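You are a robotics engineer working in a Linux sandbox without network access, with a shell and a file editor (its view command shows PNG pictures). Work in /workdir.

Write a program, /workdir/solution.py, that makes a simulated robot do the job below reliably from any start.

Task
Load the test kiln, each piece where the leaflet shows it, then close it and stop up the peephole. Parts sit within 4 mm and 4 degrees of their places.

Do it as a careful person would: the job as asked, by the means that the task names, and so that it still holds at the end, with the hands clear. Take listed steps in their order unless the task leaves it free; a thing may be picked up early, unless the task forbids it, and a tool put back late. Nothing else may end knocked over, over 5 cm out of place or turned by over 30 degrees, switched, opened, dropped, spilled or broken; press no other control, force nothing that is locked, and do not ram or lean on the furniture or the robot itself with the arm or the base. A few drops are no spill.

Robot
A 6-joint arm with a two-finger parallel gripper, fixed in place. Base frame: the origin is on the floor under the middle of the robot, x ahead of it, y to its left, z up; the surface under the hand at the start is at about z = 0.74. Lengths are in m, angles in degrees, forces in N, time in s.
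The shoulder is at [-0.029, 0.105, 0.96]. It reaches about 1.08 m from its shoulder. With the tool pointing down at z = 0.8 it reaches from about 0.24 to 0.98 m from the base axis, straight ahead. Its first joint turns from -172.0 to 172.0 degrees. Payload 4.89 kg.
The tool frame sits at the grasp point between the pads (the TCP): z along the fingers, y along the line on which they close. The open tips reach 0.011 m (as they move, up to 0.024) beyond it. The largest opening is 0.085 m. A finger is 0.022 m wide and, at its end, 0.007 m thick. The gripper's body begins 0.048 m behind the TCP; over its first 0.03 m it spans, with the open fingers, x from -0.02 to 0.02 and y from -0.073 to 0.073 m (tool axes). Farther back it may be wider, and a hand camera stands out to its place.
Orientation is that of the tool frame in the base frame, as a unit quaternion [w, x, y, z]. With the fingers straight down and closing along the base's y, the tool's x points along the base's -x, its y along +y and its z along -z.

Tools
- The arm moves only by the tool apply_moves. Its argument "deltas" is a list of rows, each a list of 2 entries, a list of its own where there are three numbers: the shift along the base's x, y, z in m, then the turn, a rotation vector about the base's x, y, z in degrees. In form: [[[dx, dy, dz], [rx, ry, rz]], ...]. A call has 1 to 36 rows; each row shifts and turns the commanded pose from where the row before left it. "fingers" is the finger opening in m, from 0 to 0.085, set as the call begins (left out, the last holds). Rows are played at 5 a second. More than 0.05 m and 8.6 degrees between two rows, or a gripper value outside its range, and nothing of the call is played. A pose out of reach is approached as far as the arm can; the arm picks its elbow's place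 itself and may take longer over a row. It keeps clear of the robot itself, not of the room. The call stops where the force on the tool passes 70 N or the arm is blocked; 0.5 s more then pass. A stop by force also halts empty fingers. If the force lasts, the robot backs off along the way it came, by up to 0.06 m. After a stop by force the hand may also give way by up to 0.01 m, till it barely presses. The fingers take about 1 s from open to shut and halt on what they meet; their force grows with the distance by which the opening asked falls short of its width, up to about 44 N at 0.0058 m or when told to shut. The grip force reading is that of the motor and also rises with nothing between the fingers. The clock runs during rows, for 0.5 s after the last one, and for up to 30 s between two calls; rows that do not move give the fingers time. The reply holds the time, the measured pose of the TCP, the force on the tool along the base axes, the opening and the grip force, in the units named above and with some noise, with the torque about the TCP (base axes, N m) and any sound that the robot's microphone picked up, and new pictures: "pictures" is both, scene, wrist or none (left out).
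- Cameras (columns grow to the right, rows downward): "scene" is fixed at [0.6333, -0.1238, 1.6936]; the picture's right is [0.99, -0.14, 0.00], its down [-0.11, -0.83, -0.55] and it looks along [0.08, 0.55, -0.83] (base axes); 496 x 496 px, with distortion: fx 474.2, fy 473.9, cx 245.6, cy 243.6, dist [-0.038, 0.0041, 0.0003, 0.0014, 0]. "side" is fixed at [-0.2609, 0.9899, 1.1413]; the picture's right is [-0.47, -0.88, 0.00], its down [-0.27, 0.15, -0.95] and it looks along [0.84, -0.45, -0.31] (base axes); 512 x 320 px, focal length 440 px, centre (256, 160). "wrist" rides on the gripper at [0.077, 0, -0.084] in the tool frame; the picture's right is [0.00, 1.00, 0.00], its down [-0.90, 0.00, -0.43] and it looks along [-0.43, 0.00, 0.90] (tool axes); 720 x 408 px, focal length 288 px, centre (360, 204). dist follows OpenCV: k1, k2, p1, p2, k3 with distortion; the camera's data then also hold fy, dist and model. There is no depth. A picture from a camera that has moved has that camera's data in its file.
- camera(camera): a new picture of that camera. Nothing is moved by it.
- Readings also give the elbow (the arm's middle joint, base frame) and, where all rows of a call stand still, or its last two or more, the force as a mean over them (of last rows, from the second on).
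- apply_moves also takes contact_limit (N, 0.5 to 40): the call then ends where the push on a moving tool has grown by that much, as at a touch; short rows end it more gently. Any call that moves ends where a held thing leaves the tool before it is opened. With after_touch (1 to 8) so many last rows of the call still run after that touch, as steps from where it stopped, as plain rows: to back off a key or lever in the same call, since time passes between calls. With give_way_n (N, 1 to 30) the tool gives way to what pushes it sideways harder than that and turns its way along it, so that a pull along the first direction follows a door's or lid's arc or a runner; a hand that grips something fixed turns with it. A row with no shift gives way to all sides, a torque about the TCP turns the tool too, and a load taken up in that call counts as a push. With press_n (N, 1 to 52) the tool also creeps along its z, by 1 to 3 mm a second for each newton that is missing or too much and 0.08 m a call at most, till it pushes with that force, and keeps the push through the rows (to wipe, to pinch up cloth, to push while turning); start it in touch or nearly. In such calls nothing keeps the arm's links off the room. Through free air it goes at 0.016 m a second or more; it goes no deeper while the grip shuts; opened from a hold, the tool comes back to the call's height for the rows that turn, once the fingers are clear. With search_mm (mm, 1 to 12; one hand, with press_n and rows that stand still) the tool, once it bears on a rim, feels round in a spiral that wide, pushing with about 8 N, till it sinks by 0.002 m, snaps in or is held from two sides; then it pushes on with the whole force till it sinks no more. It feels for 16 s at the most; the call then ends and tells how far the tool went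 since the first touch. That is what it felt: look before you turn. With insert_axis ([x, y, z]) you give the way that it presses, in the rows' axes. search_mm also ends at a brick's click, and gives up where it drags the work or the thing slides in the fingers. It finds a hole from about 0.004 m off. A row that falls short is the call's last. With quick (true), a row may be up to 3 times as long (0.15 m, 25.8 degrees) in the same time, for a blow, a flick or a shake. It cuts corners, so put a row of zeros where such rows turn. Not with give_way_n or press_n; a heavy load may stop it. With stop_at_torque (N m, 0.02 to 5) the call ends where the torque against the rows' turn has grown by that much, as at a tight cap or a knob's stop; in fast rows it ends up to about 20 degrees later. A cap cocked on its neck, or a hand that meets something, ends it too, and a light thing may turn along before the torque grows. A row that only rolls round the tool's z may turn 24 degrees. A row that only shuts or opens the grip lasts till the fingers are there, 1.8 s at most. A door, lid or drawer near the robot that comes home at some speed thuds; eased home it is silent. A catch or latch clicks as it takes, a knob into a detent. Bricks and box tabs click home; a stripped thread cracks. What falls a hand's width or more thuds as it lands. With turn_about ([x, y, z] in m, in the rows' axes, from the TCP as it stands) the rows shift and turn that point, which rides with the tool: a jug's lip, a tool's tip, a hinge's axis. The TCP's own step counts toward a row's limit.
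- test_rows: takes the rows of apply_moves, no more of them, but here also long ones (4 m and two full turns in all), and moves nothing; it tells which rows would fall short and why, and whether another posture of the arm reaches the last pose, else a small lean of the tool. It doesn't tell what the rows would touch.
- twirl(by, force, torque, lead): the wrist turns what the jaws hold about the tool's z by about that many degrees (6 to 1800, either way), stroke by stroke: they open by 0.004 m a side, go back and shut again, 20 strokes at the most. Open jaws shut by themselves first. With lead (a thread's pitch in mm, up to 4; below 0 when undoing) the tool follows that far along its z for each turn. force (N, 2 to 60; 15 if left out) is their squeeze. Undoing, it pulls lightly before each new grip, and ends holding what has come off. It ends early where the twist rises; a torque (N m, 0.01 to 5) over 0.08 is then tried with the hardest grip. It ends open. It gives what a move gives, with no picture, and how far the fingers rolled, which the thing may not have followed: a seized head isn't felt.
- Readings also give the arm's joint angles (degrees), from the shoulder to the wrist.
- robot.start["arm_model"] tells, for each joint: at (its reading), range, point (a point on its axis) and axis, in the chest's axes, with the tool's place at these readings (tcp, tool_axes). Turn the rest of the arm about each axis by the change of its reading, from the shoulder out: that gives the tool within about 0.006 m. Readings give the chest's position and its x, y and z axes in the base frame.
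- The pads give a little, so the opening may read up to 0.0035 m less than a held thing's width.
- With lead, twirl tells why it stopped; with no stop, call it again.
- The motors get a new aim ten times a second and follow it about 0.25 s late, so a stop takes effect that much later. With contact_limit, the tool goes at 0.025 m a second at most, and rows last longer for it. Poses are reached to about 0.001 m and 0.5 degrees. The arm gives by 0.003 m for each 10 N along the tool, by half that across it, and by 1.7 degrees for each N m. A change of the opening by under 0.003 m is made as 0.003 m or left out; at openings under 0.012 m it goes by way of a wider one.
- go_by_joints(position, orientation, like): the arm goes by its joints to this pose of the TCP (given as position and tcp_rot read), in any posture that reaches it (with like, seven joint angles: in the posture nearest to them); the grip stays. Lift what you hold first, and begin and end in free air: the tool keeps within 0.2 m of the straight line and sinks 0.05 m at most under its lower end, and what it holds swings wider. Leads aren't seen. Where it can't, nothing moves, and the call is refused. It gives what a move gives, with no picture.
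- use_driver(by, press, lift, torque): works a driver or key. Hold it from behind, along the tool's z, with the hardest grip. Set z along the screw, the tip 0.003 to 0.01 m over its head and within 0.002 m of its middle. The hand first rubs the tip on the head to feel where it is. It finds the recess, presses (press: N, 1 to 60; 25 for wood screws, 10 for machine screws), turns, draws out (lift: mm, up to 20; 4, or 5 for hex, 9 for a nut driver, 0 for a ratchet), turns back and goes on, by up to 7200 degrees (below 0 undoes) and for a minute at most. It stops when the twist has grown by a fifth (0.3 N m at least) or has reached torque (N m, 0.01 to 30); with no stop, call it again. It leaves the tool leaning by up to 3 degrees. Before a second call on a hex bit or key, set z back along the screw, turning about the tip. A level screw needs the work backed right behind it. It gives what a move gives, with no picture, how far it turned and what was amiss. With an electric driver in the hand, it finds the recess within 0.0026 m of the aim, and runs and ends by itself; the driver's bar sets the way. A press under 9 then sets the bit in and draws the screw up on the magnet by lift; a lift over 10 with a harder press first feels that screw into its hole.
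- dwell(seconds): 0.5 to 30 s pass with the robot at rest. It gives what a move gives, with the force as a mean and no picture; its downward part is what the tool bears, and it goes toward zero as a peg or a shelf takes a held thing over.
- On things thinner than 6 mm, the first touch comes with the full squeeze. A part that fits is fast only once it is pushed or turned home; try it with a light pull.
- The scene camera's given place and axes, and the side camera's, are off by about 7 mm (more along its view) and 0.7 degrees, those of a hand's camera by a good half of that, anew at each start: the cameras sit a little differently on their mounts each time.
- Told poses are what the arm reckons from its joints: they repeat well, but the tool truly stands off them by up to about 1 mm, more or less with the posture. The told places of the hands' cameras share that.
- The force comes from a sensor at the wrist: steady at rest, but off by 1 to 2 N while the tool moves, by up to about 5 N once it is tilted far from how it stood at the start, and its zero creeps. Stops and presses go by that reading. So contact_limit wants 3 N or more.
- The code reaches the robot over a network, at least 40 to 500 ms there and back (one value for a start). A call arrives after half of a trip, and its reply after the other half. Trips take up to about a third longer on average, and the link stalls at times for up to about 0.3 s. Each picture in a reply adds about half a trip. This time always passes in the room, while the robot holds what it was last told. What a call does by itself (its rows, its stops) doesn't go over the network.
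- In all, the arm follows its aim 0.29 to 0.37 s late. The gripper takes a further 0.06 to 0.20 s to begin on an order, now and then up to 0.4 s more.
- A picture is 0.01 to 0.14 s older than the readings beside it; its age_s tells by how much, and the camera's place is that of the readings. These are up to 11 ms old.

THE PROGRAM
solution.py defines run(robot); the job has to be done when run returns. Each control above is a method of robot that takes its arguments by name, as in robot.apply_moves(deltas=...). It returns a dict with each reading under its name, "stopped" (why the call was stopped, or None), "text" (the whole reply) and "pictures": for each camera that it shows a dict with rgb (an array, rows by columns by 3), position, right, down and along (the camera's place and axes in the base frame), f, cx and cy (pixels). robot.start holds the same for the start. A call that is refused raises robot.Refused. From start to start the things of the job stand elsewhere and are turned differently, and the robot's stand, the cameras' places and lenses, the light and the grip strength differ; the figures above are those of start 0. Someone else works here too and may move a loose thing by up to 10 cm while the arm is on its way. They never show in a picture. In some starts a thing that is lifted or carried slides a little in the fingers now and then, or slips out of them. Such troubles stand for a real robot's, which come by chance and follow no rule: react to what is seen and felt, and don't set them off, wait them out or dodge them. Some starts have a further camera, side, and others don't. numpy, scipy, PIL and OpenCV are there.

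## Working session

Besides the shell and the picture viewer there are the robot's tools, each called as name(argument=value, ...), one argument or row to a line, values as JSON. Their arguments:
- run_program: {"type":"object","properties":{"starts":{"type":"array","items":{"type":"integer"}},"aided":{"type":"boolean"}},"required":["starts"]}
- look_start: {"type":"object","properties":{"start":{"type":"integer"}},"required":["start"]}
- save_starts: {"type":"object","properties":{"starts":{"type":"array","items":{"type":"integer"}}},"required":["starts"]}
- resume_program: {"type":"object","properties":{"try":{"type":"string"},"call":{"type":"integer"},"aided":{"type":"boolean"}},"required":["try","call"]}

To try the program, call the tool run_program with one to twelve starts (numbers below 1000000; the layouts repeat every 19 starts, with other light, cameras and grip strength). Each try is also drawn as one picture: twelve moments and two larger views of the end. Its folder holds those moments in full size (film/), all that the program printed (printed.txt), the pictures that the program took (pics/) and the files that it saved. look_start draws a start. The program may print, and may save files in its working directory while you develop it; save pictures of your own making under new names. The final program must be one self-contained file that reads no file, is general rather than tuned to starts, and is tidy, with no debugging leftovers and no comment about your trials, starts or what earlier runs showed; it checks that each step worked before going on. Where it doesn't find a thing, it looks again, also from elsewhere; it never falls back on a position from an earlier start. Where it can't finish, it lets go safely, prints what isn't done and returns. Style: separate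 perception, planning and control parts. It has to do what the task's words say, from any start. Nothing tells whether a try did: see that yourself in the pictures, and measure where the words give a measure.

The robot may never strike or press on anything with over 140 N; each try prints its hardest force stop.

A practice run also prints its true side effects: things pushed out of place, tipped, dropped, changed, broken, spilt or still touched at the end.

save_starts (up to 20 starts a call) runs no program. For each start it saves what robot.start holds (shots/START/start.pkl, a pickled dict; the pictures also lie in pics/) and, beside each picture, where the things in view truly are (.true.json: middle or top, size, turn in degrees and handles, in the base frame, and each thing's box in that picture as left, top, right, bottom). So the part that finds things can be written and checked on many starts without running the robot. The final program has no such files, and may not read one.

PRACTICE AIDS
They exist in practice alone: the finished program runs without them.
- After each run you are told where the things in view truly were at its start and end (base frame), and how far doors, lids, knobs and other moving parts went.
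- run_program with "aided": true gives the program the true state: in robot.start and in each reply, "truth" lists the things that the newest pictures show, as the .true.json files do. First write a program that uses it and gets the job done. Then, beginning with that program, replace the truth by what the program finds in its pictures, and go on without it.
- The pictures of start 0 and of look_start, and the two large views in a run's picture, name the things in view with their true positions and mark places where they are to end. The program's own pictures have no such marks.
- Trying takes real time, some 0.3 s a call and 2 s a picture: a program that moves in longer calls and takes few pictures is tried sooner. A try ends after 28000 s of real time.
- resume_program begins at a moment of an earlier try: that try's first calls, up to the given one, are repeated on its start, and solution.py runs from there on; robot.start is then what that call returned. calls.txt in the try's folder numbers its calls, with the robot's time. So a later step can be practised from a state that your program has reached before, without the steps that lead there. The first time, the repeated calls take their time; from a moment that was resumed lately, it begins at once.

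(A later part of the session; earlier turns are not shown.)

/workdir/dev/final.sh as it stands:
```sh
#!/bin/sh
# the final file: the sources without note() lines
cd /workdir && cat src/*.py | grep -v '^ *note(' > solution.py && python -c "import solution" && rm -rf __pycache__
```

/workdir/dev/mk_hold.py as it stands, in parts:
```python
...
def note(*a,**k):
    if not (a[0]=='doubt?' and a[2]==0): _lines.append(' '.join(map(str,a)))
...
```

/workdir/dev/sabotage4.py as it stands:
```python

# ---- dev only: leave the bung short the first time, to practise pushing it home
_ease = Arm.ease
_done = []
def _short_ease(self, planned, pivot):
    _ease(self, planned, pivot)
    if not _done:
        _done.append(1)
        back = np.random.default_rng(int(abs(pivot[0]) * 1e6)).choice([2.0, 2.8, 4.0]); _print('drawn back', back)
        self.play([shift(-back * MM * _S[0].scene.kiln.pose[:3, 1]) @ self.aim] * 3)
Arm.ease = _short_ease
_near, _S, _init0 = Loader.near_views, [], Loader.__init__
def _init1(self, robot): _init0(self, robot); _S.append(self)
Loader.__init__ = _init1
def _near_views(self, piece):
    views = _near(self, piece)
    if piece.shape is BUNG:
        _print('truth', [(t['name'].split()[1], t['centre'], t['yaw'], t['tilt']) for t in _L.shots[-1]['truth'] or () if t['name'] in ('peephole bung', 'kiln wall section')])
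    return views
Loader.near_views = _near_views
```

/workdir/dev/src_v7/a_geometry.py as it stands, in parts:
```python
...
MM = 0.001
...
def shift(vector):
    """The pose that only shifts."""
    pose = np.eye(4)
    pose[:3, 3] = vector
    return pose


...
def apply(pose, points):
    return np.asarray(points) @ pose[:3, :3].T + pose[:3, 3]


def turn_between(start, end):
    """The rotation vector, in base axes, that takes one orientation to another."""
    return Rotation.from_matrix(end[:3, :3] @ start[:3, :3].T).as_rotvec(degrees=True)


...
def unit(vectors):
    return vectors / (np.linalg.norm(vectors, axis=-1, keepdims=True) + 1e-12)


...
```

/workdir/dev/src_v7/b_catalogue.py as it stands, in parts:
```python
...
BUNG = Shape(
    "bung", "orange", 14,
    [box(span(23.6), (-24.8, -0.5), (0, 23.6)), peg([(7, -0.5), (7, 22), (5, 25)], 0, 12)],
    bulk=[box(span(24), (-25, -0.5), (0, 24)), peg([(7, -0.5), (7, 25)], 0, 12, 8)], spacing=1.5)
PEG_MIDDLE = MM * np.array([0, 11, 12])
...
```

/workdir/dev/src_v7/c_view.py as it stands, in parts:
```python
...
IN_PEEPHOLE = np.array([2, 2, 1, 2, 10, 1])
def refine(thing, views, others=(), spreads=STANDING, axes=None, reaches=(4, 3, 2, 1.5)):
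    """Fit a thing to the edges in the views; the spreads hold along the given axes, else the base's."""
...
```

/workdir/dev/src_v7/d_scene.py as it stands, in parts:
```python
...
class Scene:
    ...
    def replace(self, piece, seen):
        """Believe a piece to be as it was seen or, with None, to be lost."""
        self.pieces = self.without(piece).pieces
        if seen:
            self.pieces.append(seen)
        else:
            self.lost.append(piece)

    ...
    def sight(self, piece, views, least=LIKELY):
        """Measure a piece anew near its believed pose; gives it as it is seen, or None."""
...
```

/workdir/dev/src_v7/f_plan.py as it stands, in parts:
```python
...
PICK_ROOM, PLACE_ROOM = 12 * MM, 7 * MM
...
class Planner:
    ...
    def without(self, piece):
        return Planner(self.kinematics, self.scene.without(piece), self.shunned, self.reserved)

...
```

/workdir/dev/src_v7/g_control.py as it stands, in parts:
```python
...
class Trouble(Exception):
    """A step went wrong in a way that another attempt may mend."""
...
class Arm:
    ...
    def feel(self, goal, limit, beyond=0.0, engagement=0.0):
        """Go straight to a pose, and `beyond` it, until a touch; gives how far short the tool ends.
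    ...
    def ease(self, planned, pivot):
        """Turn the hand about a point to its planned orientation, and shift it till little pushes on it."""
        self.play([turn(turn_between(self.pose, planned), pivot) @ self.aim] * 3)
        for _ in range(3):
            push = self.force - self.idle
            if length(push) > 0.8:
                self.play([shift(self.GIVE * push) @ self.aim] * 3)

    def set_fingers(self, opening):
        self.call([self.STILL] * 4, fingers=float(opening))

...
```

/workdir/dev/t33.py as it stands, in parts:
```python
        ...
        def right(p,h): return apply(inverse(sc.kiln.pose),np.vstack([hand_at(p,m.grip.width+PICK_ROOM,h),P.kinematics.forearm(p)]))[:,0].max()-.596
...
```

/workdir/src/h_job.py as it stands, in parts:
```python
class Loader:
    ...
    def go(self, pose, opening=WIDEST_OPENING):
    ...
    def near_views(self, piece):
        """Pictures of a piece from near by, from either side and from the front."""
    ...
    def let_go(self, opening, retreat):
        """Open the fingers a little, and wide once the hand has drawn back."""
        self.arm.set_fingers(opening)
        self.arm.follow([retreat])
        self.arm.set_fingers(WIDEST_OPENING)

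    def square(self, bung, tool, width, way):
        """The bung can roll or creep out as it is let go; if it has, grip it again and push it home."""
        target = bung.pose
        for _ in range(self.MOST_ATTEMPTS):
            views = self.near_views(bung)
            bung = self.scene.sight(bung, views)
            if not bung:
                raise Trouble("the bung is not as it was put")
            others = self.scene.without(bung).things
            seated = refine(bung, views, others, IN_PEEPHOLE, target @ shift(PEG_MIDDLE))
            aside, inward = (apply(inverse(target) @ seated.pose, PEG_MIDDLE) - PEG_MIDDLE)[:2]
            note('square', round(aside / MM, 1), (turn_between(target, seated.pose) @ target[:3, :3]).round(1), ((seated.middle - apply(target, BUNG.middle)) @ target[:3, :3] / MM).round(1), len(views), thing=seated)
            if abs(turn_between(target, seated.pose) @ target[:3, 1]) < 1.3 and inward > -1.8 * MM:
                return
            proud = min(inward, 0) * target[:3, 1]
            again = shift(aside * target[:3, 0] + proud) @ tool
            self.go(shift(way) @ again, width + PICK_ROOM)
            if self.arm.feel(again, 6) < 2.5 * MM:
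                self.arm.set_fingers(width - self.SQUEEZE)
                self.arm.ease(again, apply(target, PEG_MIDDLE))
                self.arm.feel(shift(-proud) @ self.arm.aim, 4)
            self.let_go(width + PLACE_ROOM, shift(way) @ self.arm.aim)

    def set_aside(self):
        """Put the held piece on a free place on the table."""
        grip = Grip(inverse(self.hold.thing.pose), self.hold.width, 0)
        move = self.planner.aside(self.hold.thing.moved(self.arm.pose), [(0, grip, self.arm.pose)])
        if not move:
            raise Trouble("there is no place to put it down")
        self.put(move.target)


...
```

```bash
cd /workdir && ls runs/052_start341/pics/*wrist.png | tail -12; cat dev/t78.py
```

```text
runs/052_start341/pics/322_wrist.png
runs/052_start341/pics/324_wrist.png
runs/052_start341/pics/329_wrist.png
runs/052_start341/pics/332_wrist.png
runs/052_start341/pics/349_wrist.png
runs/052_start341/pics/351_wrist.png
runs/052_start341/pics/353_wrist.png
runs/052_start341/pics/367_wrist.png
runs/052_start341/pics/370_wrist.png
runs/052_start341/pics/372_wrist.png
runs/052_start341/pics/374_wrist.png
runs/052_start341/pics/376_wrist.png
import sys,os
exec(open('/workdir/dev/lib.py').read())
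run=sys.argv[1]; d=glob.glob(f'/workdir/runs/*{run}')[0]
num=lambda f:int(f.split('/')[-1].split('_')[0])
fs=sorted(glob.glob(d+'/pics/*_wrist.png'),key=num)
def pic(f):
    p=json.load(open(f[:-4]+'.json'));p['rgb']=cv2.imread(f)[...,::-1];return p
seat=np.eye(4);seat[:3,3]=CAMERA_AT;seat[:3,:3]=np.c_[Y,np.cross(CAMERA_ALONG,Y),CAMERA_ALONG]
lens=Lens(pic(fs[0]));lens.seat=seat
def view(f,op=.085):
    p=pic(f);return View(p,lens,Lens(p).seat@inverse(seat),op)
V=[view(f) for f in fs[1:6]]
kiln=max(guess_kiln(V[0],V[0].tool[:3,3]),key=lambda e:e[0])[1]
kiln=face_front(kiln,V);kiln=face_front(calibrate(kiln,V),V);lens.grey=measure_grey(kiln,V)
print('kiln',kiln.pose[:3,3].round(4),bearing(kiln.pose[:,0]))
F={num(f):f for f in fs}
wall=Thing(WALL,kiln.pose@WALL_STEP.place);lid=Thing(LID,kiln.pose@STEPS[-2].place);bung=Thing(BUNG,kiln.pose@STEPS[-1].place)
def rel(t,ref):
    r=inverse(ref.pose)@t.pose;return (r[:3,3]/MM).round(1),turn_between(np.eye(4),r).round(1)
for grp in eval(sys.argv[2]):
    vs=[view(F[n]) for n in grp]
    l=refine(settle(lid,vs,[wall]),vs,[wall],PERCHED)
    l2=settle(lid,vs,[wall])
    print(grp,'lid',*rel(l2,lid),round(likeness(l2,vs,[wall]),2),'perched',*rel(l,lid),round(likeness(l,vs,[wall]),2))
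    b=refine(bung,vs,[wall,lid],PERCHED);print('      bung',*rel(b,bung),round(likeness(b,vs,[wall,lid]),2))
for n in eval(sys.argv[3]):
    v=view(F[n]);t=inverse(kiln.pose)@v.tool
    print(n,(t[:3,3]/MM).round(0),'z',t[:3,2].round(2),'x',t[:3,0].round(2),'clear lid',round(clearance(apply(v.tool,hand_points(38)),[lid])/MM,1),'wall',round(clearance(apply(v.tool,hand_points(38)),[wall])/MM,1))
```

```bash
cd /workdir && python - <<'E'
p='src/h_job.py';s=open(p).read()
old=s[s.index("    def square(self, bung"):s.index("    def set_aside(self):")]
new='''    def square(self, bung, tool, width, way):
        """The bung can roll or creep out as it is let go; if it has, grip it again and set it right."""
        target, peg = bung.pose, apply(bung.pose, PEG_MIDDLE)
        for _ in range(self.MOST_ATTEMPTS):
            views = self.near_views(bung)
            bung = self.scene.sight(bung, views)
            if not bung:
                raise Trouble("the bung is not as it was put")
            others = self.scene.without(bung).things
            seated = refine(bung, views, others, IN_PEEPHOLE, target @ shift(PEG_MIDDLE))
            aside, inward, _ = (apply(seated.pose, PEG_MIDDLE) - peg) @ target[:3, :3]
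            note('square', round(aside / MM, 1), (turn_between(target, seated.pose) @ target[:3, :3]).round(1), ((seated.middle - apply(target, BUNG.middle)) @ target[:3, :3] / MM).round(1), len(views), thing=seated)
            proud = inward < -1.8 * MM
            if not proud and abs(turn_between(target, seated.pose) @ target[:3, 1]) < 1.3:
                return
            home = shift(aside * target[:3, 0]) @ tool
            again = shift(inward * target[:3, 1]) @ home if proud else home
            self.go(shift(way) @ again, width + PICK_ROOM)
            if self.arm.feel(again, 6) < 2.5 * MM:
                self.arm.set_fingers(width - self.SQUEEZE)
                self.arm.ease(again, peg)
                if proud:
                    self.arm.feel(shift(inward * unit(way)) @ self.arm.aim, 6, 4 * MM, -inward)
                    self.arm.ease(home, peg)
            self.let_go(width + PLACE_ROOM, shift(way) @ self.arm.aim)

'''
open(p,'w').write(s.replace(old,new))
E
cat dev/build.sh; grep -n "def way_out" -A22 src/f_plan.py; grep -n "PEG_MIDDLE\b" src/b_catalogue.py; grep -n "BUNG_STEP\|engagement" src/b_catalogue.py
```

```text
#!/bin/sh
cd /workdir && cat src/*.py dev/hook.py > solution.py && python -c "import solution" && rm -rf __pycache__
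132:    def way_out(self, thing):
133-        """The straight shift that takes a thing from where it is into free air."""
134-        if thing.shape is BUNG and (offset(thing, self.scene.target(BUNG_STEP)) < (0.025, 20)).all():
135-            return -0.045 * unit(thing.pose[:3, 1] * (1, 1, 0))
136-        tops = [other.top for other in self.scene.pieces
137-                if clearance(thing.shell * (1, 1, 0) + (other.bottom + 0.008) * Z, [other]) < 0.03]
138-        return max([HOVER, *(top + 0.02 + DROOP.get(thing.shape, 0) - thing.bottom for top in tops)]) * Z
139-
140-    def in_the_way(self, thing):
141-        """The pieces that a thing would run into on its way out."""
142-        way = self.way_out(thing)
143-        swept = np.vstack([thing.shell + share * way for share in np.linspace(0.1, 1, 16)])
144-        return [other for other in self.scene.pieces
145-                if can_clash(thing, other) and clearance(swept, [other]) < -2.5 * MM]
146-
147-    def body(self, tool, opening, held=None):
148-        """Points of the forearm, the hand and what it holds, also as that may droop, at a tool pose."""
149-        parts = [self.kinematics.forearm(tool), hand_at(tool, opening, held)]
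150-        if held and held.shape in DROOP:
151-            parts.append(apply(tool, held.shell) - DROOP[held.shape] * Z)
152-        return np.vstack(parts)
153-
154-    def overhang(self, points):
136:PEG_MIDDLE = MM * np.array([0, 11, 12])
150:    in snugly has an `engagement` (mm); one that `covers` others shuts them off from the hand.
154:    def __init__(self, shape, place, engagement=0, covers=False, slack=(2, 2)):
156:        self.engagement, self.covers = engagement * MM, covers
161:WALL_STEP = Step(WALL, (0, 0, LEDGE), engagement=8, covers=True)
162:BUNG_STEP = Step(BUNG, (36, -95, LEDGE + 62), engagement=25, slack=(3.2, 5))
168:         WALL_STEP, Step(LID, (0, 0, LID_SEAT), covers=True, slack=(3, 2)), BUNG_STEP]
```

```bash
cd /workdir && cat src/*.py dev/hook.py dev/sabotage4.py > solution.py && python -c "import solution" && rm -rf __pycache__
```

```text
(no output)
```

run_program(
  starts=[339,340,341,342,343,344],
  aided=true,
)

```text
start 339: the program ran to its end; ended at 835 s after 333 calls; force stops 0; side effects: none; picture: runs/053_start339/film.png
truly, at the start (base frame, m): kiln prop middle [0.393, 0.773, 0.759], turned -43.0 degrees; kiln shelf middle [0.451, 0.6, 0.744], turned -39.0 degrees; kiln prop middle [0.348, 0.681, 0.759], turned -30.0 degrees; kiln shelf middle [0.648, 0.657, 0.744], turned 102.0 degrees; pink unfired dish middle [0.769, 0.316, 0.751], turned -94.0 degrees; yellow unfired dish middle [0.597, 0.372, 0.751], turned 80.0 degrees; blue unfired cup middle [0.887, 0.101, 0.759], turned 90.0 degrees; green unfired vase middle [0.711, 0.239, 0.761], turned 180.0 degrees; purple unfired bowl middle [0.501, 0.544, 0.754], turned 147.0 degrees; witness cone pack middle [1.028, 0.134, 0.758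], turned -121.0 degrees; kiln wall section middle [0.553, 0.874, 0.795], turned -32.0 degrees; kiln lid middle [0.982, 0.293, 0.766], turned 135.0 degrees; peephole bung middle [0.913, 0.163, 0.752], turned 64.0 degrees
truly, at the end (base frame, m): kiln prop middle [0.679, 0.453, 0.802], turned 135.0 degrees; kiln shelf middle [0.739, 0.464, 0.825], turned -45.0 degrees; kiln prop middle [0.75, 0.525, 0.802], turned -45.0 degrees; kiln shelf middle [0.69, 0.514, 0.825], turned 135.0 degrees; pink unfired dish middle [0.693, 0.511, 0.794], turned -54.0 degrees; yellow unfired dish middle [0.736, 0.467, 0.794], turned 20.0 degrees; blue unfired cup middle [0.713, 0.537, 0.849], turned 12.0 degrees; green unfired vase middle [0.763, 0.488, 0.851], turned 176.0 degrees; purple unfired bowl middle [0.667, 0.49, 0.844], turned 103.0 degrees; witness cone pack middle [0.716, 0.441, 0.848], turned -45.0 degrees; kiln wall section middle [0.715, 0.489, 0.83], turned -45.0 degrees; kiln lid middle [0.715, 0.489, 0.904], turned 135.0 degrees; peephole bung middle [0.67, 0.395, 0.848], turned -46.0 degrees; test kiln leaflet middle [0.925, 0.664, 0.873], turned -49.0 degrees
yellow dish: the fingers did not shut on the piece
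drawn back 2.0
truth [('wall', [0.715, 0.489, 0.83], -45.0, 0), ('bung', [0.67, 0.394, 0.848], -45.0, 3)]
truth [('wall', [0.715, 0.489, 0.83], -45.0, 0), ('bung', [0.67, 0.395, 0.848], -46.0, 3)]
The kiln is loaded and closed, and the peephole is stopped.

start 340: the program ran to its end; ended at 693 s after 296 calls; force stops 0; side effects: none; picture: runs/053_start340/film.png
truly, at the start (base frame, m): kiln prop middle [0.208, 0.658, 0.759], turned 133.0 degrees; kiln shelf middle [0.481, 0.633, 0.744], turned -51.0 degrees; kiln prop middle [0.326, 0.686, 0.759], turned 151.0 degrees; kiln shelf middle [0.442, 0.474, 0.744], turned -159.0 degrees; pink unfired dish middle [0.834, 0.1, 0.751], turned -165.0 degrees; yellow unfired dish middle [0.711, 0.325, 0.751], turned -112.0 degrees; blue unfired cup middle [0.728, 0.241, 0.759], turned 131.0 degrees; green unfired vase middle [0.533, 0.383, 0.761], turned -38.0 degrees; purple unfired bowl middle [0.845, 0.373, 0.754], turned -109.0 degrees; witness cone pack middle [0.799, 0.172, 0.758], turned -35.0 degrees; kiln wall section middle [0.461, 0.87, 0.795], turned 27.0 degrees; kiln lid middle [0.962, 0.262, 0.766], turned 147.0 degrees; peephole bung middle [0.873, 0.034, 0.752], turned -153.0 degrees
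truly, at the end (base frame, m): kiln prop middle [0.608, 0.452, 0.802], turned -45.0 degrees; kiln shelf middle [0.669, 0.464, 0.825], turned -45.0 degrees; kiln prop middle [0.679, 0.524, 0.802], turned 135.0 degrees; kiln shelf middle [0.619, 0.513, 0.825], turned 135.0 degrees; pink unfired dish middle [0.622, 0.51, 0.794], turned -92.0 degrees; yellow unfired dish middle [0.666, 0.466, 0.794], turned -97.0 degrees; blue unfired cup middle [0.642, 0.536, 0.849], turned 118.0 degrees; green unfired vase middle [0.692, 0.487, 0.851], turned -44.0 degrees; purple unfired bowl middle [0.596, 0.49, 0.844], turned -11.0 degrees; witness cone pack middle [0.645, 0.441, 0.848], turned -45.0 degrees; kiln wall section middle [0.643, 0.489, 0.83], turned -45.0 degrees; kiln lid middle [0.643, 0.49, 0.904], turned 135.0 degrees; peephole bung middle [0.6, 0.396, 0.848], turned -45.0 degrees; test kiln leaflet middle [0.882, 0.702, 0.873], turned -58.0 degrees
drawn back 4.0
truth [('wall', [0.643, 0.489, 0.83], -45.0, 0), ('bung', [0.597, 0.392, 0.848], -45.0, 4)]
truth [('wall', [0.643, 0.489, 0.83], -45.0, 0), ('bung', [0.6, 0.396, 0.848], -45.0, 3)]
The kiln is loaded and closed, and the peephole is stopped.

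start 341: the program ran to its end; ended at 749 s after 320 calls; force stops 0; side effects: none; picture: runs/053_start341/film.png
truly, at the start (base frame, m): kiln prop middle [0.201, 0.832, 0.759], turned -37.0 degrees; kiln shelf middle [0.314, 0.653, 0.744], turned -46.0 degrees; kiln prop middle [0.207, 0.727, 0.759], turned -41.0 degrees; kiln shelf middle [0.361, 0.54, 0.744], turned 47.0 degrees; pink unfired dish middle [0.637, 0.294, 0.751], turned -112.0 degrees; yellow unfired dish middle [0.674, 0.463, 0.751], turned -128.0 degrees; blue unfired cup middle [0.795, 0.178, 0.759], turned 146.0 degrees; green unfired vase middle [0.467, 0.443, 0.761], turned -38.0 degrees; purple unfired bowl middle [0.553, 0.357, 0.754], turned -61.0 degrees; witness cone pack middle [0.748, 0.462, 0.758], turned 45.0 degrees; kiln wall section middle [0.41, 0.827, 0.795], turned -53.0 degrees; kiln lid middle [0.85, 0.356, 0.766], turned -44.0 degrees; peephole bung middle [0.913, 0.192, 0.752], turned 41.0 degrees
truly, at the end (base frame, m): kiln prop middle [0.537, 0.523, 0.802], turned 135.0 degrees; kiln shelf middle [0.597, 0.533, 0.825], turned -45.0 degrees; kiln prop middle [0.608, 0.594, 0.802], turned 134.0 degrees; kiln shelf middle [0.547, 0.583, 0.825], turned -45.0 degrees; pink unfired dish middle [0.55, 0.581, 0.794], turned -66.0 degrees; yellow unfired dish middle [0.595, 0.536, 0.794], turned -127.0 degrees; blue unfired cup middle [0.57, 0.607, 0.849], turned 79.0 degrees; green unfired vase middle [0.62, 0.557, 0.851], turned -55.0 degrees; purple unfired bowl middle [0.523, 0.56, 0.844], turned -101.0 degrees; witness cone pack middle [0.573, 0.511, 0.848], turned 135.0 degrees; kiln wall section middle [0.573, 0.559, 0.83], turned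 -45.0 degrees; kiln lid middle [0.572, 0.559, 0.904], turned -45.0 degrees; peephole bung middle [0.53, 0.466, 0.848], turned -45.0 degrees; test kiln leaflet middle [0.763, 0.843, 0.873], turned -41.0 degrees
drawn back 4.0
truth [('wall', [0.573, 0.559, 0.83], -44.0, 0), ('bung', [0.528, 0.464, 0.848], -45.0, 4)]
truth [('wall', [0.573, 0.559, 0.83], -45.0, 0), ('bung', [0.53, 0.466, 0.848], -45.0, 3)]
The kiln is loaded and closed, and the peephole is stopped.

start 342: the program ran to its end; ended at 785 s after 308 calls; force stops 0; side effects: none; picture: runs/053_start342/film.png
truly, at the start (base frame, m): kiln prop middle [0.279, 0.693, 0.759], turned -51.0 degrees; kiln shelf middle [0.428, 0.6, 0.744], turned -33.0 degrees; kiln prop middle [0.294, 0.756, 0.759], turned -37.0 degrees; kiln shelf middle [0.559, 0.716, 0.744], turned -69.0 degrees; pink unfired dish middle [0.462, 0.507, 0.751], turned 83.0 degrees; yellow unfired dish middle [0.915, 0.125, 0.751], turned -119.0 degrees; blue unfired cup middle [0.666, 0.334, 0.759], turned 7.0 degrees; green unfired vase middle [0.6, 0.371, 0.761], turned -80.0 degrees; purple unfired bowl middle [0.796, 0.455, 0.754], turned 132.0 degrees; witness cone pack middle [0.755, 0.244, 0.758], turned 66.0 degrees; kiln wall section middle [0.459, 0.925, 0.795], turned 78.0 degrees; kiln lid middle [0.937, 0.351, 0.766], turned 155.0 degrees; peephole bung middle [0.836, 0.23, 0.752], turned 45.0 degrees
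truly, at the end (base frame, m): kiln prop middle [0.679, 0.595, 0.802], turned 135.0 degrees; kiln shelf middle [0.668, 0.534, 0.825], turned -45.0 degrees; kiln prop middle [0.608, 0.523, 0.802], turned 135.0 degrees; kiln shelf middle [0.618, 0.583, 0.825], turned -45.0 degrees; pink unfired dish middle [0.622, 0.581, 0.794], turned 105.0 degrees; yellow unfired dish middle [0.665, 0.537, 0.794], turned -152.0 degrees; blue unfired cup middle [0.642, 0.607, 0.849], turned -7.0 degrees; green unfired vase middle [0.692, 0.558, 0.851], turned -49.0 degrees; purple unfired bowl middle [0.595, 0.561, 0.844], turned 134.0 degrees; witness cone pack middle [0.645, 0.511, 0.848], turned 135.0 degrees; kiln wall section middle [0.644, 0.56, 0.83], turned -45.0 degrees; kiln lid middle [0.643, 0.56, 0.904], turned 135.0 degrees; peephole bung middle [0.6, 0.467, 0.848], turned -45.0 degrees; test kiln leaflet middle [0.831, 0.755, 0.873], turned -49.0 degrees
drawn back 4.0
truth [('wall', [0.644, 0.56, 0.83], -45.0, 0), ('bung', [0.597, 0.464, 0.848], -45.0, 3)]
truth [('wall', [0.644, 0.56, 0.83], -45.0, 0), ('bung', [0.6, 0.467, 0.848], -45.0, 3)]
The kiln is loaded and closed, and the peephole is stopped.

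start 343: the program ran to its end; ended at 776 s after 327 calls; force stops 0; side effects: none; picture: runs/053_start343/film.png
truly, at the start (base frame, m): kiln prop middle [0.284, 0.848, 0.759], turned -43.0 degrees; kiln shelf middle [0.344, 0.685, 0.744], turned -48.0 degrees; kiln prop middle [0.261, 0.782, 0.759], turned 143.0 degrees; kiln shelf middle [0.416, 0.621, 0.744], turned -46.0 degrees; pink unfired dish middle [0.544, 0.446, 0.751], turned -59.0 degrees; yellow unfired dish middle [0.767, 0.366, 0.751], turned 135.0 degrees; blue unfired cup middle [0.641, 0.36, 0.759], turned 73.0 degrees; green unfired vase middle [0.722, 0.453, 0.761], turned 24.0 degrees; purple unfired bowl middle [0.794, 0.491, 0.754], turned -21.0 degrees; witness cone pack middle [0.828, 0.245, 0.758], turned -54.0 degrees; kiln wall section middle [0.431, 0.883, 0.795], turned -42.0 degrees; kiln lid middle [0.963, 0.31, 0.766], turned 55.0 degrees; peephole bung middle [0.839, 0.568, 0.752], turned 53.0 degrees
truly, at the end (base frame, m): kiln prop middle [0.572, 0.559, 0.802], turned -45.0 degrees; kiln shelf middle [0.633, 0.569, 0.825], turned -45.0 degrees; kiln prop middle [0.643, 0.63, 0.802], turned -45.0 degrees; kiln shelf middle [0.583, 0.619, 0.825], turned -45.0 degrees; pink unfired dish middle [0.587, 0.616, 0.794], turned -63.0 degrees; yellow unfired dish middle [0.631, 0.571, 0.794], turned 128.0 degrees; blue unfired cup middle [0.606, 0.642, 0.849], turned 45.0 degrees; green unfired vase middle [0.656, 0.593, 0.851], turned 46.0 degrees; purple unfired bowl middle [0.56, 0.596, 0.844], turned 15.0 degrees; witness cone pack middle [0.609, 0.546, 0.848], turned -45.0 degrees; kiln wall section middle [0.609, 0.595, 0.83], turned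 -45.0 degrees; kiln lid middle [0.608, 0.594, 0.904], turned 45.0 degrees; peephole bung middle [0.565, 0.502, 0.848], turned -45.0 degrees
drawn back 4.0
truth [('wall', [0.609, 0.595, 0.83], -45.0, 0), ('bung', [0.562, 0.499, 0.848], -45.0, 4)]
truth [('wall', [0.609, 0.595, 0.83], -45.0, 0), ('bung', [0.565, 0.502, 0.848], -45.0, 3)]
The kiln is loaded and closed, and the peephole is stopped.

start 344: the program ran to its end; ended at 731 s after 313 calls; force stops 0; side effects: none; picture: runs/053_start344/film.png
truly, at the start (base frame, m): kiln prop middle [0.229, 0.721, 0.759], turned -30.0 degrees; kiln shelf middle [0.386, 0.715, 0.744], turned -32.0 degrees; kiln prop middle [0.311, 0.806, 0.759], turned 127.0 degrees; kiln shelf middle [0.444, 0.617, 0.744], turned -19.0 degrees; pink unfired dish middle [0.548, 0.441, 0.751], turned -22.0 degrees; yellow unfired dish middle [0.761, 0.4, 0.751], turned -86.0 degrees; blue unfired cup middle [0.614, 0.374, 0.759], turned -101.0 degrees; green unfired vase middle [0.783, 0.214, 0.761], turned -120.0 degrees; purple unfired bowl middle [0.841, 0.48, 0.754], turned -67.0 degrees; witness cone pack middle [0.946, 0.159, 0.758], turned 60.0 degrees; kiln wall section middle [0.521, 0.931, 0.795], turned -37.0 degrees; kiln lid middle [0.963, 0.356, 0.766], turned -48.0 degrees; peephole bung middle [0.849, 0.138, 0.752], turned 22.0 degrees
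truly, at the end (base frame, m): kiln prop middle [0.607, 0.524, 0.802], turned 135.0 degrees; kiln shelf middle [0.668, 0.534, 0.825], turned -45.0 degrees; kiln prop middle [0.679, 0.595, 0.802], turned -45.0 degrees; kiln shelf middle [0.618, 0.583, 0.825], turned -45.0 degrees; pink unfired dish middle [0.621, 0.58, 0.794], turned -38.0 degrees; yellow unfired dish middle [0.665, 0.537, 0.794], turned -121.0 degrees; blue unfired cup middle [0.642, 0.607, 0.849], turned -175.0 degrees; green unfired vase middle [0.691, 0.558, 0.851], turned -68.0 degrees; purple unfired bowl middle [0.595, 0.56, 0.844], turned -79.0 degrees; witness cone pack middle [0.644, 0.51, 0.848], turned 135.0 degrees; kiln wall section middle [0.643, 0.56, 0.83], turned -45.0 degrees; kiln lid middle [0.643, 0.559, 0.904], turned -45.0 degrees; peephole bung middle [0.6, 0.467, 0.848], turned -45.0 degrees; test kiln leaflet middle [0.893, 0.77, 0.873], turned -43.0 degrees
drawn back 4.0
truth [('wall', [0.643, 0.56, 0.83], -45.0, 0), ('bung', [0.598, 0.464, 0.848], -45.0, 3)]
truth [('wall', [0.643, 0.56, 0.83], -45.0, 0), ('bung', [0.6, 0.467, 0.848], -45.0, 3)]
truth [('wall', [0.643, 0.56, 0.83], -45.0, 0), ('bung', [0.6, 0.467, 0.848], -45.0, 3)]
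The kiln is loaded and closed, and the peephole is stopped.
```

```bash
cd /workdir; cat src/b_catalogue.py
```

```text
# ======================================================================================
# Catalogue: the shapes of the things and of the hand, and what the leaflet asks for
# ======================================================================================

TABLE_Z = 0.74
BODY_EDGE, PAINT_EDGE, PEN_LINE, ROUND_LIP = range(4)  # a round lip shows only where it hides the inside


# Hue, its tolerance and the span of saturation, with the table's grey taken as neutral.
HUES = {"pink": (349, 14, 0.18, 0.58), "red": (7, 13, 0.3, 1), "orange": (14, 8, 0.35, 1),
        "brown": (25, 8, 0.35, 1), "yellow": (49, 13, 0.38, 1), "green": (115, 35, 0.15, 1),
        "blue": (216, 22, 0.2, 1), "purple": (274, 26, 0.15, 1)}


class Shape:
    """A kind of thing, standing on z = 0 of its own frame.

    It is known by its `tinted` solids, which have the `colour`; their section at `level` (mm) is
    sought at the `yaws`. `markings` are (closed outline, face normal, kind of edge), `bulk` is a
    coarse stand-in for all solids, `symmetry` the least turn about z that changes nothing (0: round).
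    """

    def __init__(self, name, colour, level, tinted, plain=(), markings=(), bulk=(), symmetry=360,
                 yaws=None, spacing=3):
        self.name, self.colour, self.level, self.symmetry = name, colour, level * MM, symmetry
        self.yaws = yaws or range(0, symmetry or 1, 10)
        self.tinted = [Solid(corners) for corners in tinted]
        self.solids = self.tinted + [Solid(corners) for corners in plain]
        self.bulk = [Solid(corners) for corners in bulk] or self.solids
        self.corners = np.vstack([solid.corners for solid in self.bulk])
        self.height = self.corners[:, 2].max()
        self.middle = (self.corners.min(axis=0) + self.corners.max(axis=0)) / 2
        self.radius = np.linalg.norm(self.corners[:, :2], axis=1).max()
        self.edges = self._sample_edges(markings, spacing * MM)
        self.skin = self._sample_skin(2 * spacing * MM)
        shells = [solid.surface(3 * spacing * MM)[0] for solid in self.bulk]
        self.shell = np.vstack(shells)
        self.core = np.vstack([shell + share * (shell.mean(axis=0) - shell)
                               for shell in shells for share in (0.3, 0.7)])

    def _exposed(self, points, solid):
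        others = [other.distance(points) for other in self.solids if other is not solid]
        return np.min(others, axis=0) > 0.3 * MM if others else np.ones(len(points), bool)

    def _sample_edges(self, markings, spacing):
        """Rows of point, direction, the two face normals and the kind of edge."""
        def rows(start, end, first, second, kind):
            return [(*point, *unit(end - start), *first, *second, kind)
                    for point in along_segment(start, end, spacing)]

        found = []
        for solid in self.solids:
            own = np.array([row for edge in solid.edges() for row in rows(*edge, BODY_EDGE)])
            found.append(own[self._exposed(own[:, :3], solid)])
        for outline, normal, kind in markings:
            for start, end in zip(outline, np.roll(outline, -1, axis=0)):
                second = np.cross(normal, unit(end - start)) if kind == ROUND_LIP else normal
                found.append(np.array(rows(start, end, normal, second, kind)))
        return np.vstack(found)

    def _sample_skin(self, spacing):
        """Rows of point and normal, well inside the faces that show the colour."""
        found = []
        for solid in self.tinted:
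            points, normals = solid.surface(spacing)
            points += 0.1 * (solid.corners.mean(axis=0) - points) * (1 - np.abs(normals))
            found.append(np.c_[points, normals][self._exposed(points, solid)])
        skin = np.vstack(found)
        return skin[skin[:, 5] > 0.3] if self.colour in ("pale", "buff") else skin


def pot(name, colour, profile, mouth, lip=PAINT_EDGE):
    foot, radius, height = profile[0][0], max(r for r, _ in profile), profile[-1][1]
    return Shape(name, colour, height / 2, [lathe(profile)],
                 markings=[(circle(mouth, 0, 0, height), Z, lip), (circle(foot, 0, 0, 0), -Z, PAINT_EDGE)],
                 bulk=[lathe([(radius, 0), (radius, height)], 16)], symmetry=0)


def peg(profile, x, z, sides=36):
    """A round body along y from (radius, y) pairs in mm."""
    return lathe(profile, sides)[:, [0, 2, 1]] + MM * np.array([x, 0, z])


def tent(name, width):
    """A folded card that stands with its ridge along x."""
    def prism(*outline):
        return MM * np.array([(x, y, z) for x in span(width) for y, z in outline])

    return Shape(name, "pale", 1, [prism((-140, 0), (-90, 0), (-90, 94.6))],
                 [prism((-90, 0), (-90, 94.6), (0, 265), (140, 0))], yaws=range(-40, 41, 4), spacing=10)


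LEDGE, FLOOR = 35, 43
DISH_PROFILE = [(14, 0), (17.5, 3), (20, 7), (21.6, 13), (22.3, 22), (21.8, 22.5)]
PEEPHOLE_RIMS = [(peg([(8, -95)], 36, 74), -Y, PAINT_EDGE), (peg([(8, -73)], 36, 74), Y, PAINT_EDGE)]
FRONT_ARROW = MM * np.array([0, -106, 2])

KILN = Shape(
    "kiln base", "pale", LEDGE - 1, [box(span(190), span(190), (21, LEDGE))],
    [box(span(196), span(196), (0, 21)),
     np.vstack([box(span(144), span(144), (LEDGE, 39)), rectangle(span(136), span(136), FLOOR)])],
    [(circle(16.4, x, 0, FLOOR + 0.4), Z, PEN_LINE) for x in (-31, 31)]
    + [(rectangle(span(120.7), span(17.7, y), FLOOR + 0.4), Z, PEN_LINE) for y in (-50, 50)],
    symmetry=180, spacing=4)
PINK_DISH = pot("pink dish", "pink", DISH_PROFILE, 19)
YELLOW_DISH = pot("yellow dish", "yellow", DISH_PROFILE, 19)
CUP = pot("blue cup", "blue", [(16.6, 0), (18.7, 3), (20.3, 8), (20.3, 37.5), (19.8, 38)], 17)
VASE = pot("green vase", "green",
           [(16.4, 0), (18.2, 4), (20, 10), (21, 18), (19.8, 28), (17, 36), (14.4, 41.2), (13.2, 42)], 11)
BOWL = pot("purple bowl", "purple",
           [(14, 0), (17.5, 4), (20.5, 10), (22.3, 18), (23.1, 27.5), (22.4, 28.2)], 20.5, ROUND_LIP)
PROP = Shape("prop", "brown", 30, [box(span(120), span(18), (0, 38))], symmetry=180)
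SHELF = Shape("shelf", "buff", 7, [box(span(52), span(124), (0, 8))],
              markings=[(circle(21, 0, y, 8.4), Z, PAINT_EDGE) for y in (-33, 33)], symmetry=180)
CONE_PACK = Shape(
    "cone pack", "red", 15,
    [box(span(8, x), span(8), (12, 36), (span(2.5, x), span(2.5))) for x in (-13, 0, 13)],
    [box(span(41.6), span(17.8), (0, 12))],
    bulk=[box(span(42), span(18), (0, 12)), box(span(34), span(8), (12, 36), (span(29), span(3)))],
    symmetry=180, spacing=1.5)
WALL = Shape(
    "wall section", "pale", 109,
    [box(span(190), span(22, y), (0, 110)) for y in (-84, 84)]
    + [box(span(22, x), span(146), (0, 110)) for x in (-84, 84)],
    [box(span(30, x), span(24), (82, 97)) for x in (-110, 110)], PEEPHOLE_RIMS,
    yaws=range(0, 90, 6), spacing=4)
LID = Shape(
    "lid", "black", 45, [lathe([(15.7, 35), (15.7, 50), (14.5, 52)])],
    [box(span(190), span(190), (7, 25)), lathe([(10.4, 25), (10.4, 35)])],
    bulk=[box(span(190), span(190), (7, 25)), box(span(142), span(142), (0, 7)),
          lathe([(16, 25), (16, 52)], 16)], symmetry=90, yaws=[0])
BUNG = Shape(
    "bung", "orange", 14,
    [box(span(23.6), (-24.8, -0.5), (0, 23.6)), peg([(7, -0.5), (7, 22), (5, 25)], 0, 12)],
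    bulk=[box(span(24), (-25, -0.5), (0, 24)), peg([(7, -0.5), (7, 25)], 0, 12, 8)], spacing=1.5)
PEG_MIDDLE = MM * np.array([0, 11, 12])
LEAFLET, PLAN_CARD = tent("leaflet", 420), tent("loading plan", 200)
ON_SIDE, ON_END = turn(90 * X), turn(90 * Y)
FALLS = {PROP: [ON_SIDE, ON_END], CONE_PACK: [ON_SIDE, inverse(ON_SIDE)],  # how they may come to rest
         CUP: [ON_SIDE], VASE: [ON_SIDE]}
FAINT = {BOWL: 0.85, CONE_PACK: 0.92}  # the share of their outlines that isn't lost in their own shade
DROOP = {WALL: 0.025, LID: 0.012}  # how much lower they may hang once they have slid in the fingers
DECKS = {PROP: 38, SHELF: 8.7, WALL: 110, LID: 25}  # the heights (mm) at which they can bear a piece


class Step:
    """A step of the leaflet: a piece and its place (mm) in the kiln's frame.

    That frame has x to the right and y to the back, away from the red arrow. A piece that goes
    in snugly has an `engagement` (mm); one that `covers` others shuts them off from the hand.
    `slack` is the distance (mm) and the turn that are let pass, as the camera measures them.
    """

    def __init__(self, shape, place, engagement=0, covers=False, slack=(2, 2)):
        self.shape, self.place = shape, shift(MM * np.array(place))
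        self.engagement, self.covers = engagement * MM, covers
        self.slack = np.array(slack) * (MM, 1)


PROP_TOP, SHELF_TOP, LID_SEAT = FLOOR + 38, FLOOR + 46.7, LEDGE + 103
WALL_STEP = Step(WALL, (0, 0, LEDGE), engagement=8, covers=True)
BUNG_STEP = Step(BUNG, (36, -95, LEDGE + 62), engagement=25, slack=(3.2, 5))
STEPS = [Step(PINK_DISH, (-31, 0, FLOOR)), Step(YELLOW_DISH, (31, 0, FLOOR)),
         Step(PROP, (0, 50.5, FLOOR)), Step(PROP, (0, -50.5, FLOOR)),
         Step(SHELF, (-35, 0, PROP_TOP), covers=True), Step(SHELF, (35, 0, PROP_TOP)),
         Step(VASE, (35, 33, SHELF_TOP)), Step(CUP, (-35, 33, SHELF_TOP)),
         Step(CONE_PACK, (35, -33, SHELF_TOP)), Step(BOWL, (-35, -33, SHELF_TOP)),
         WALL_STEP, Step(LID, (0, 0, LID_SEAT), covers=True, slack=(3, 2)), BUNG_STEP]

WIDEST_OPENING = 0.085
CAMERA_AT = np.array([0.077, 0.0, -0.084])
CAMERA_ALONG = unit(np.array([-0.43, 0.0, 0.903]))
FOREARM = np.vstack([Solid(part).surface(20 * MM)[0] for part in (
    lathe([(40, -250), (40, 0)], 12), peg([(15, -57), (30, -47), (40, -25), (40, 175)], 0, 0, 12))])


def finger_reach(opening):
    """How far the fingertips stand beyond the TCP; they swing forward as they close."""
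    return 0.92 * np.sqrt(0.0572 ** 2 - (opening / 2 - 0.0049) ** 2) - 0.0286


@functools.cache
def fingers(opening_mm):
    """The solids of both fingers and their linkage, in the tool frame."""
    inner, tip = opening_mm / 2, finger_reach(opening_mm * MM) / MM

    def slab(half_width, outline):
        return MM * np.array([(x, y, z) for x in (-half_width, half_width) for y, z in outline])

    parts = [slab(11, [(inner, tip), (inner + 7.5, tip), (inner + 7.5, tip - 38), (inner, tip - 38)]),
             slab(8, [(inner + 7, tip - 1), (inner + 15, tip - 16), (inner + 16, tip - 38),
                      (inner + 7, tip - 38)]),
             slab(14, [(inner + 1, tip - 38), (inner + 17, tip - 34), (inner + 33, tip - 47),
                       (inner + 33, tip - 57), (inner + 1, tip - 52)]),
             slab(20, [(inner + 1, tip - 46), (inner + 31, tip - 52), (inner / 2 + 52, -76),
                       (36, -92), (6, -80)])]
    return [Solid(part * (1, side, 1)) for part in parts for side in (1, -1)]


@functools.cache
def hand_points(opening_mm):
    """Points all over the hand, its camera and the wrist, in the tool frame."""
    camera = apply(shift(CAMERA_AT) @ turn(-25.5 * Y), box(span(34), span(50), (-32, 4)))
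    body = [lathe([(39, -190), (39, -90), (32, -62)], 12), lathe([(60, -300), (60, -190)], 12),
            box((0, 80), span(30), (-135, -110)), box((-61, -30), span(50), (-130, -80)), camera]
    return np.vstack([solid.surface(6 * MM if i < 4 else 10 * MM)[0]
                      for i, solid in enumerate(fingers(opening_mm))]
                     + [Solid(part).surface(14 * MM)[0] for part in body])
```

View /workdir/runs/053_start343/film.png

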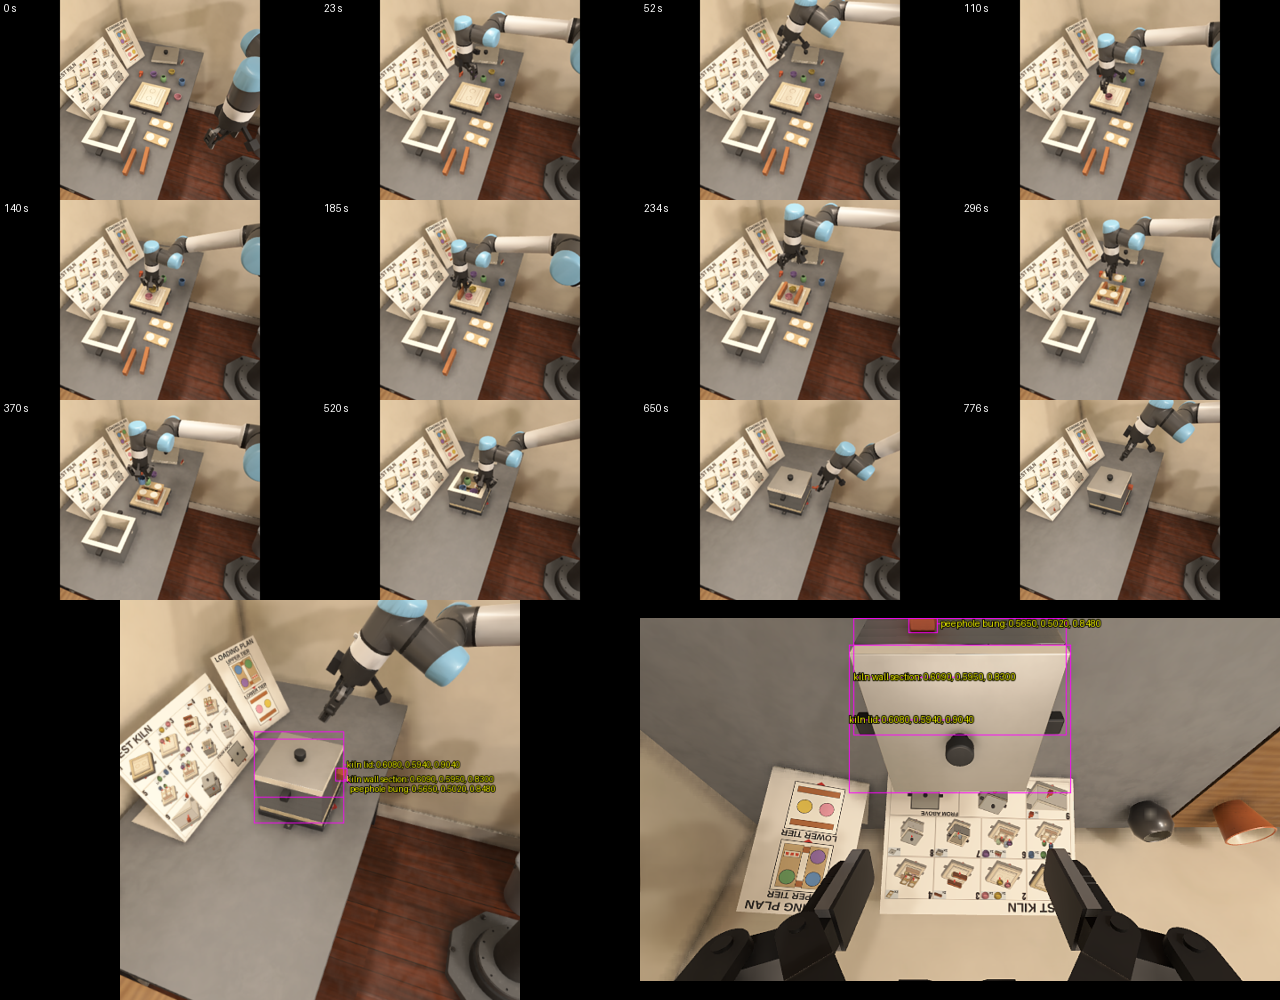

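```bash
cd /workdir && sh dev/final.sh && cp solution.py dev/final_054.py && rm -rf dev/src_v8 && cp -r src dev/src_v8 && awk 'length>110' solution.py; grep -n -E "note\(|pickle|open\(|truth|_print|sabot" solution.py; python -m pyflakes solution.py 2>&1 | head; wc -l solution.py
```

```text
python3.13: No module named pyflakes
2030 solution.py
```

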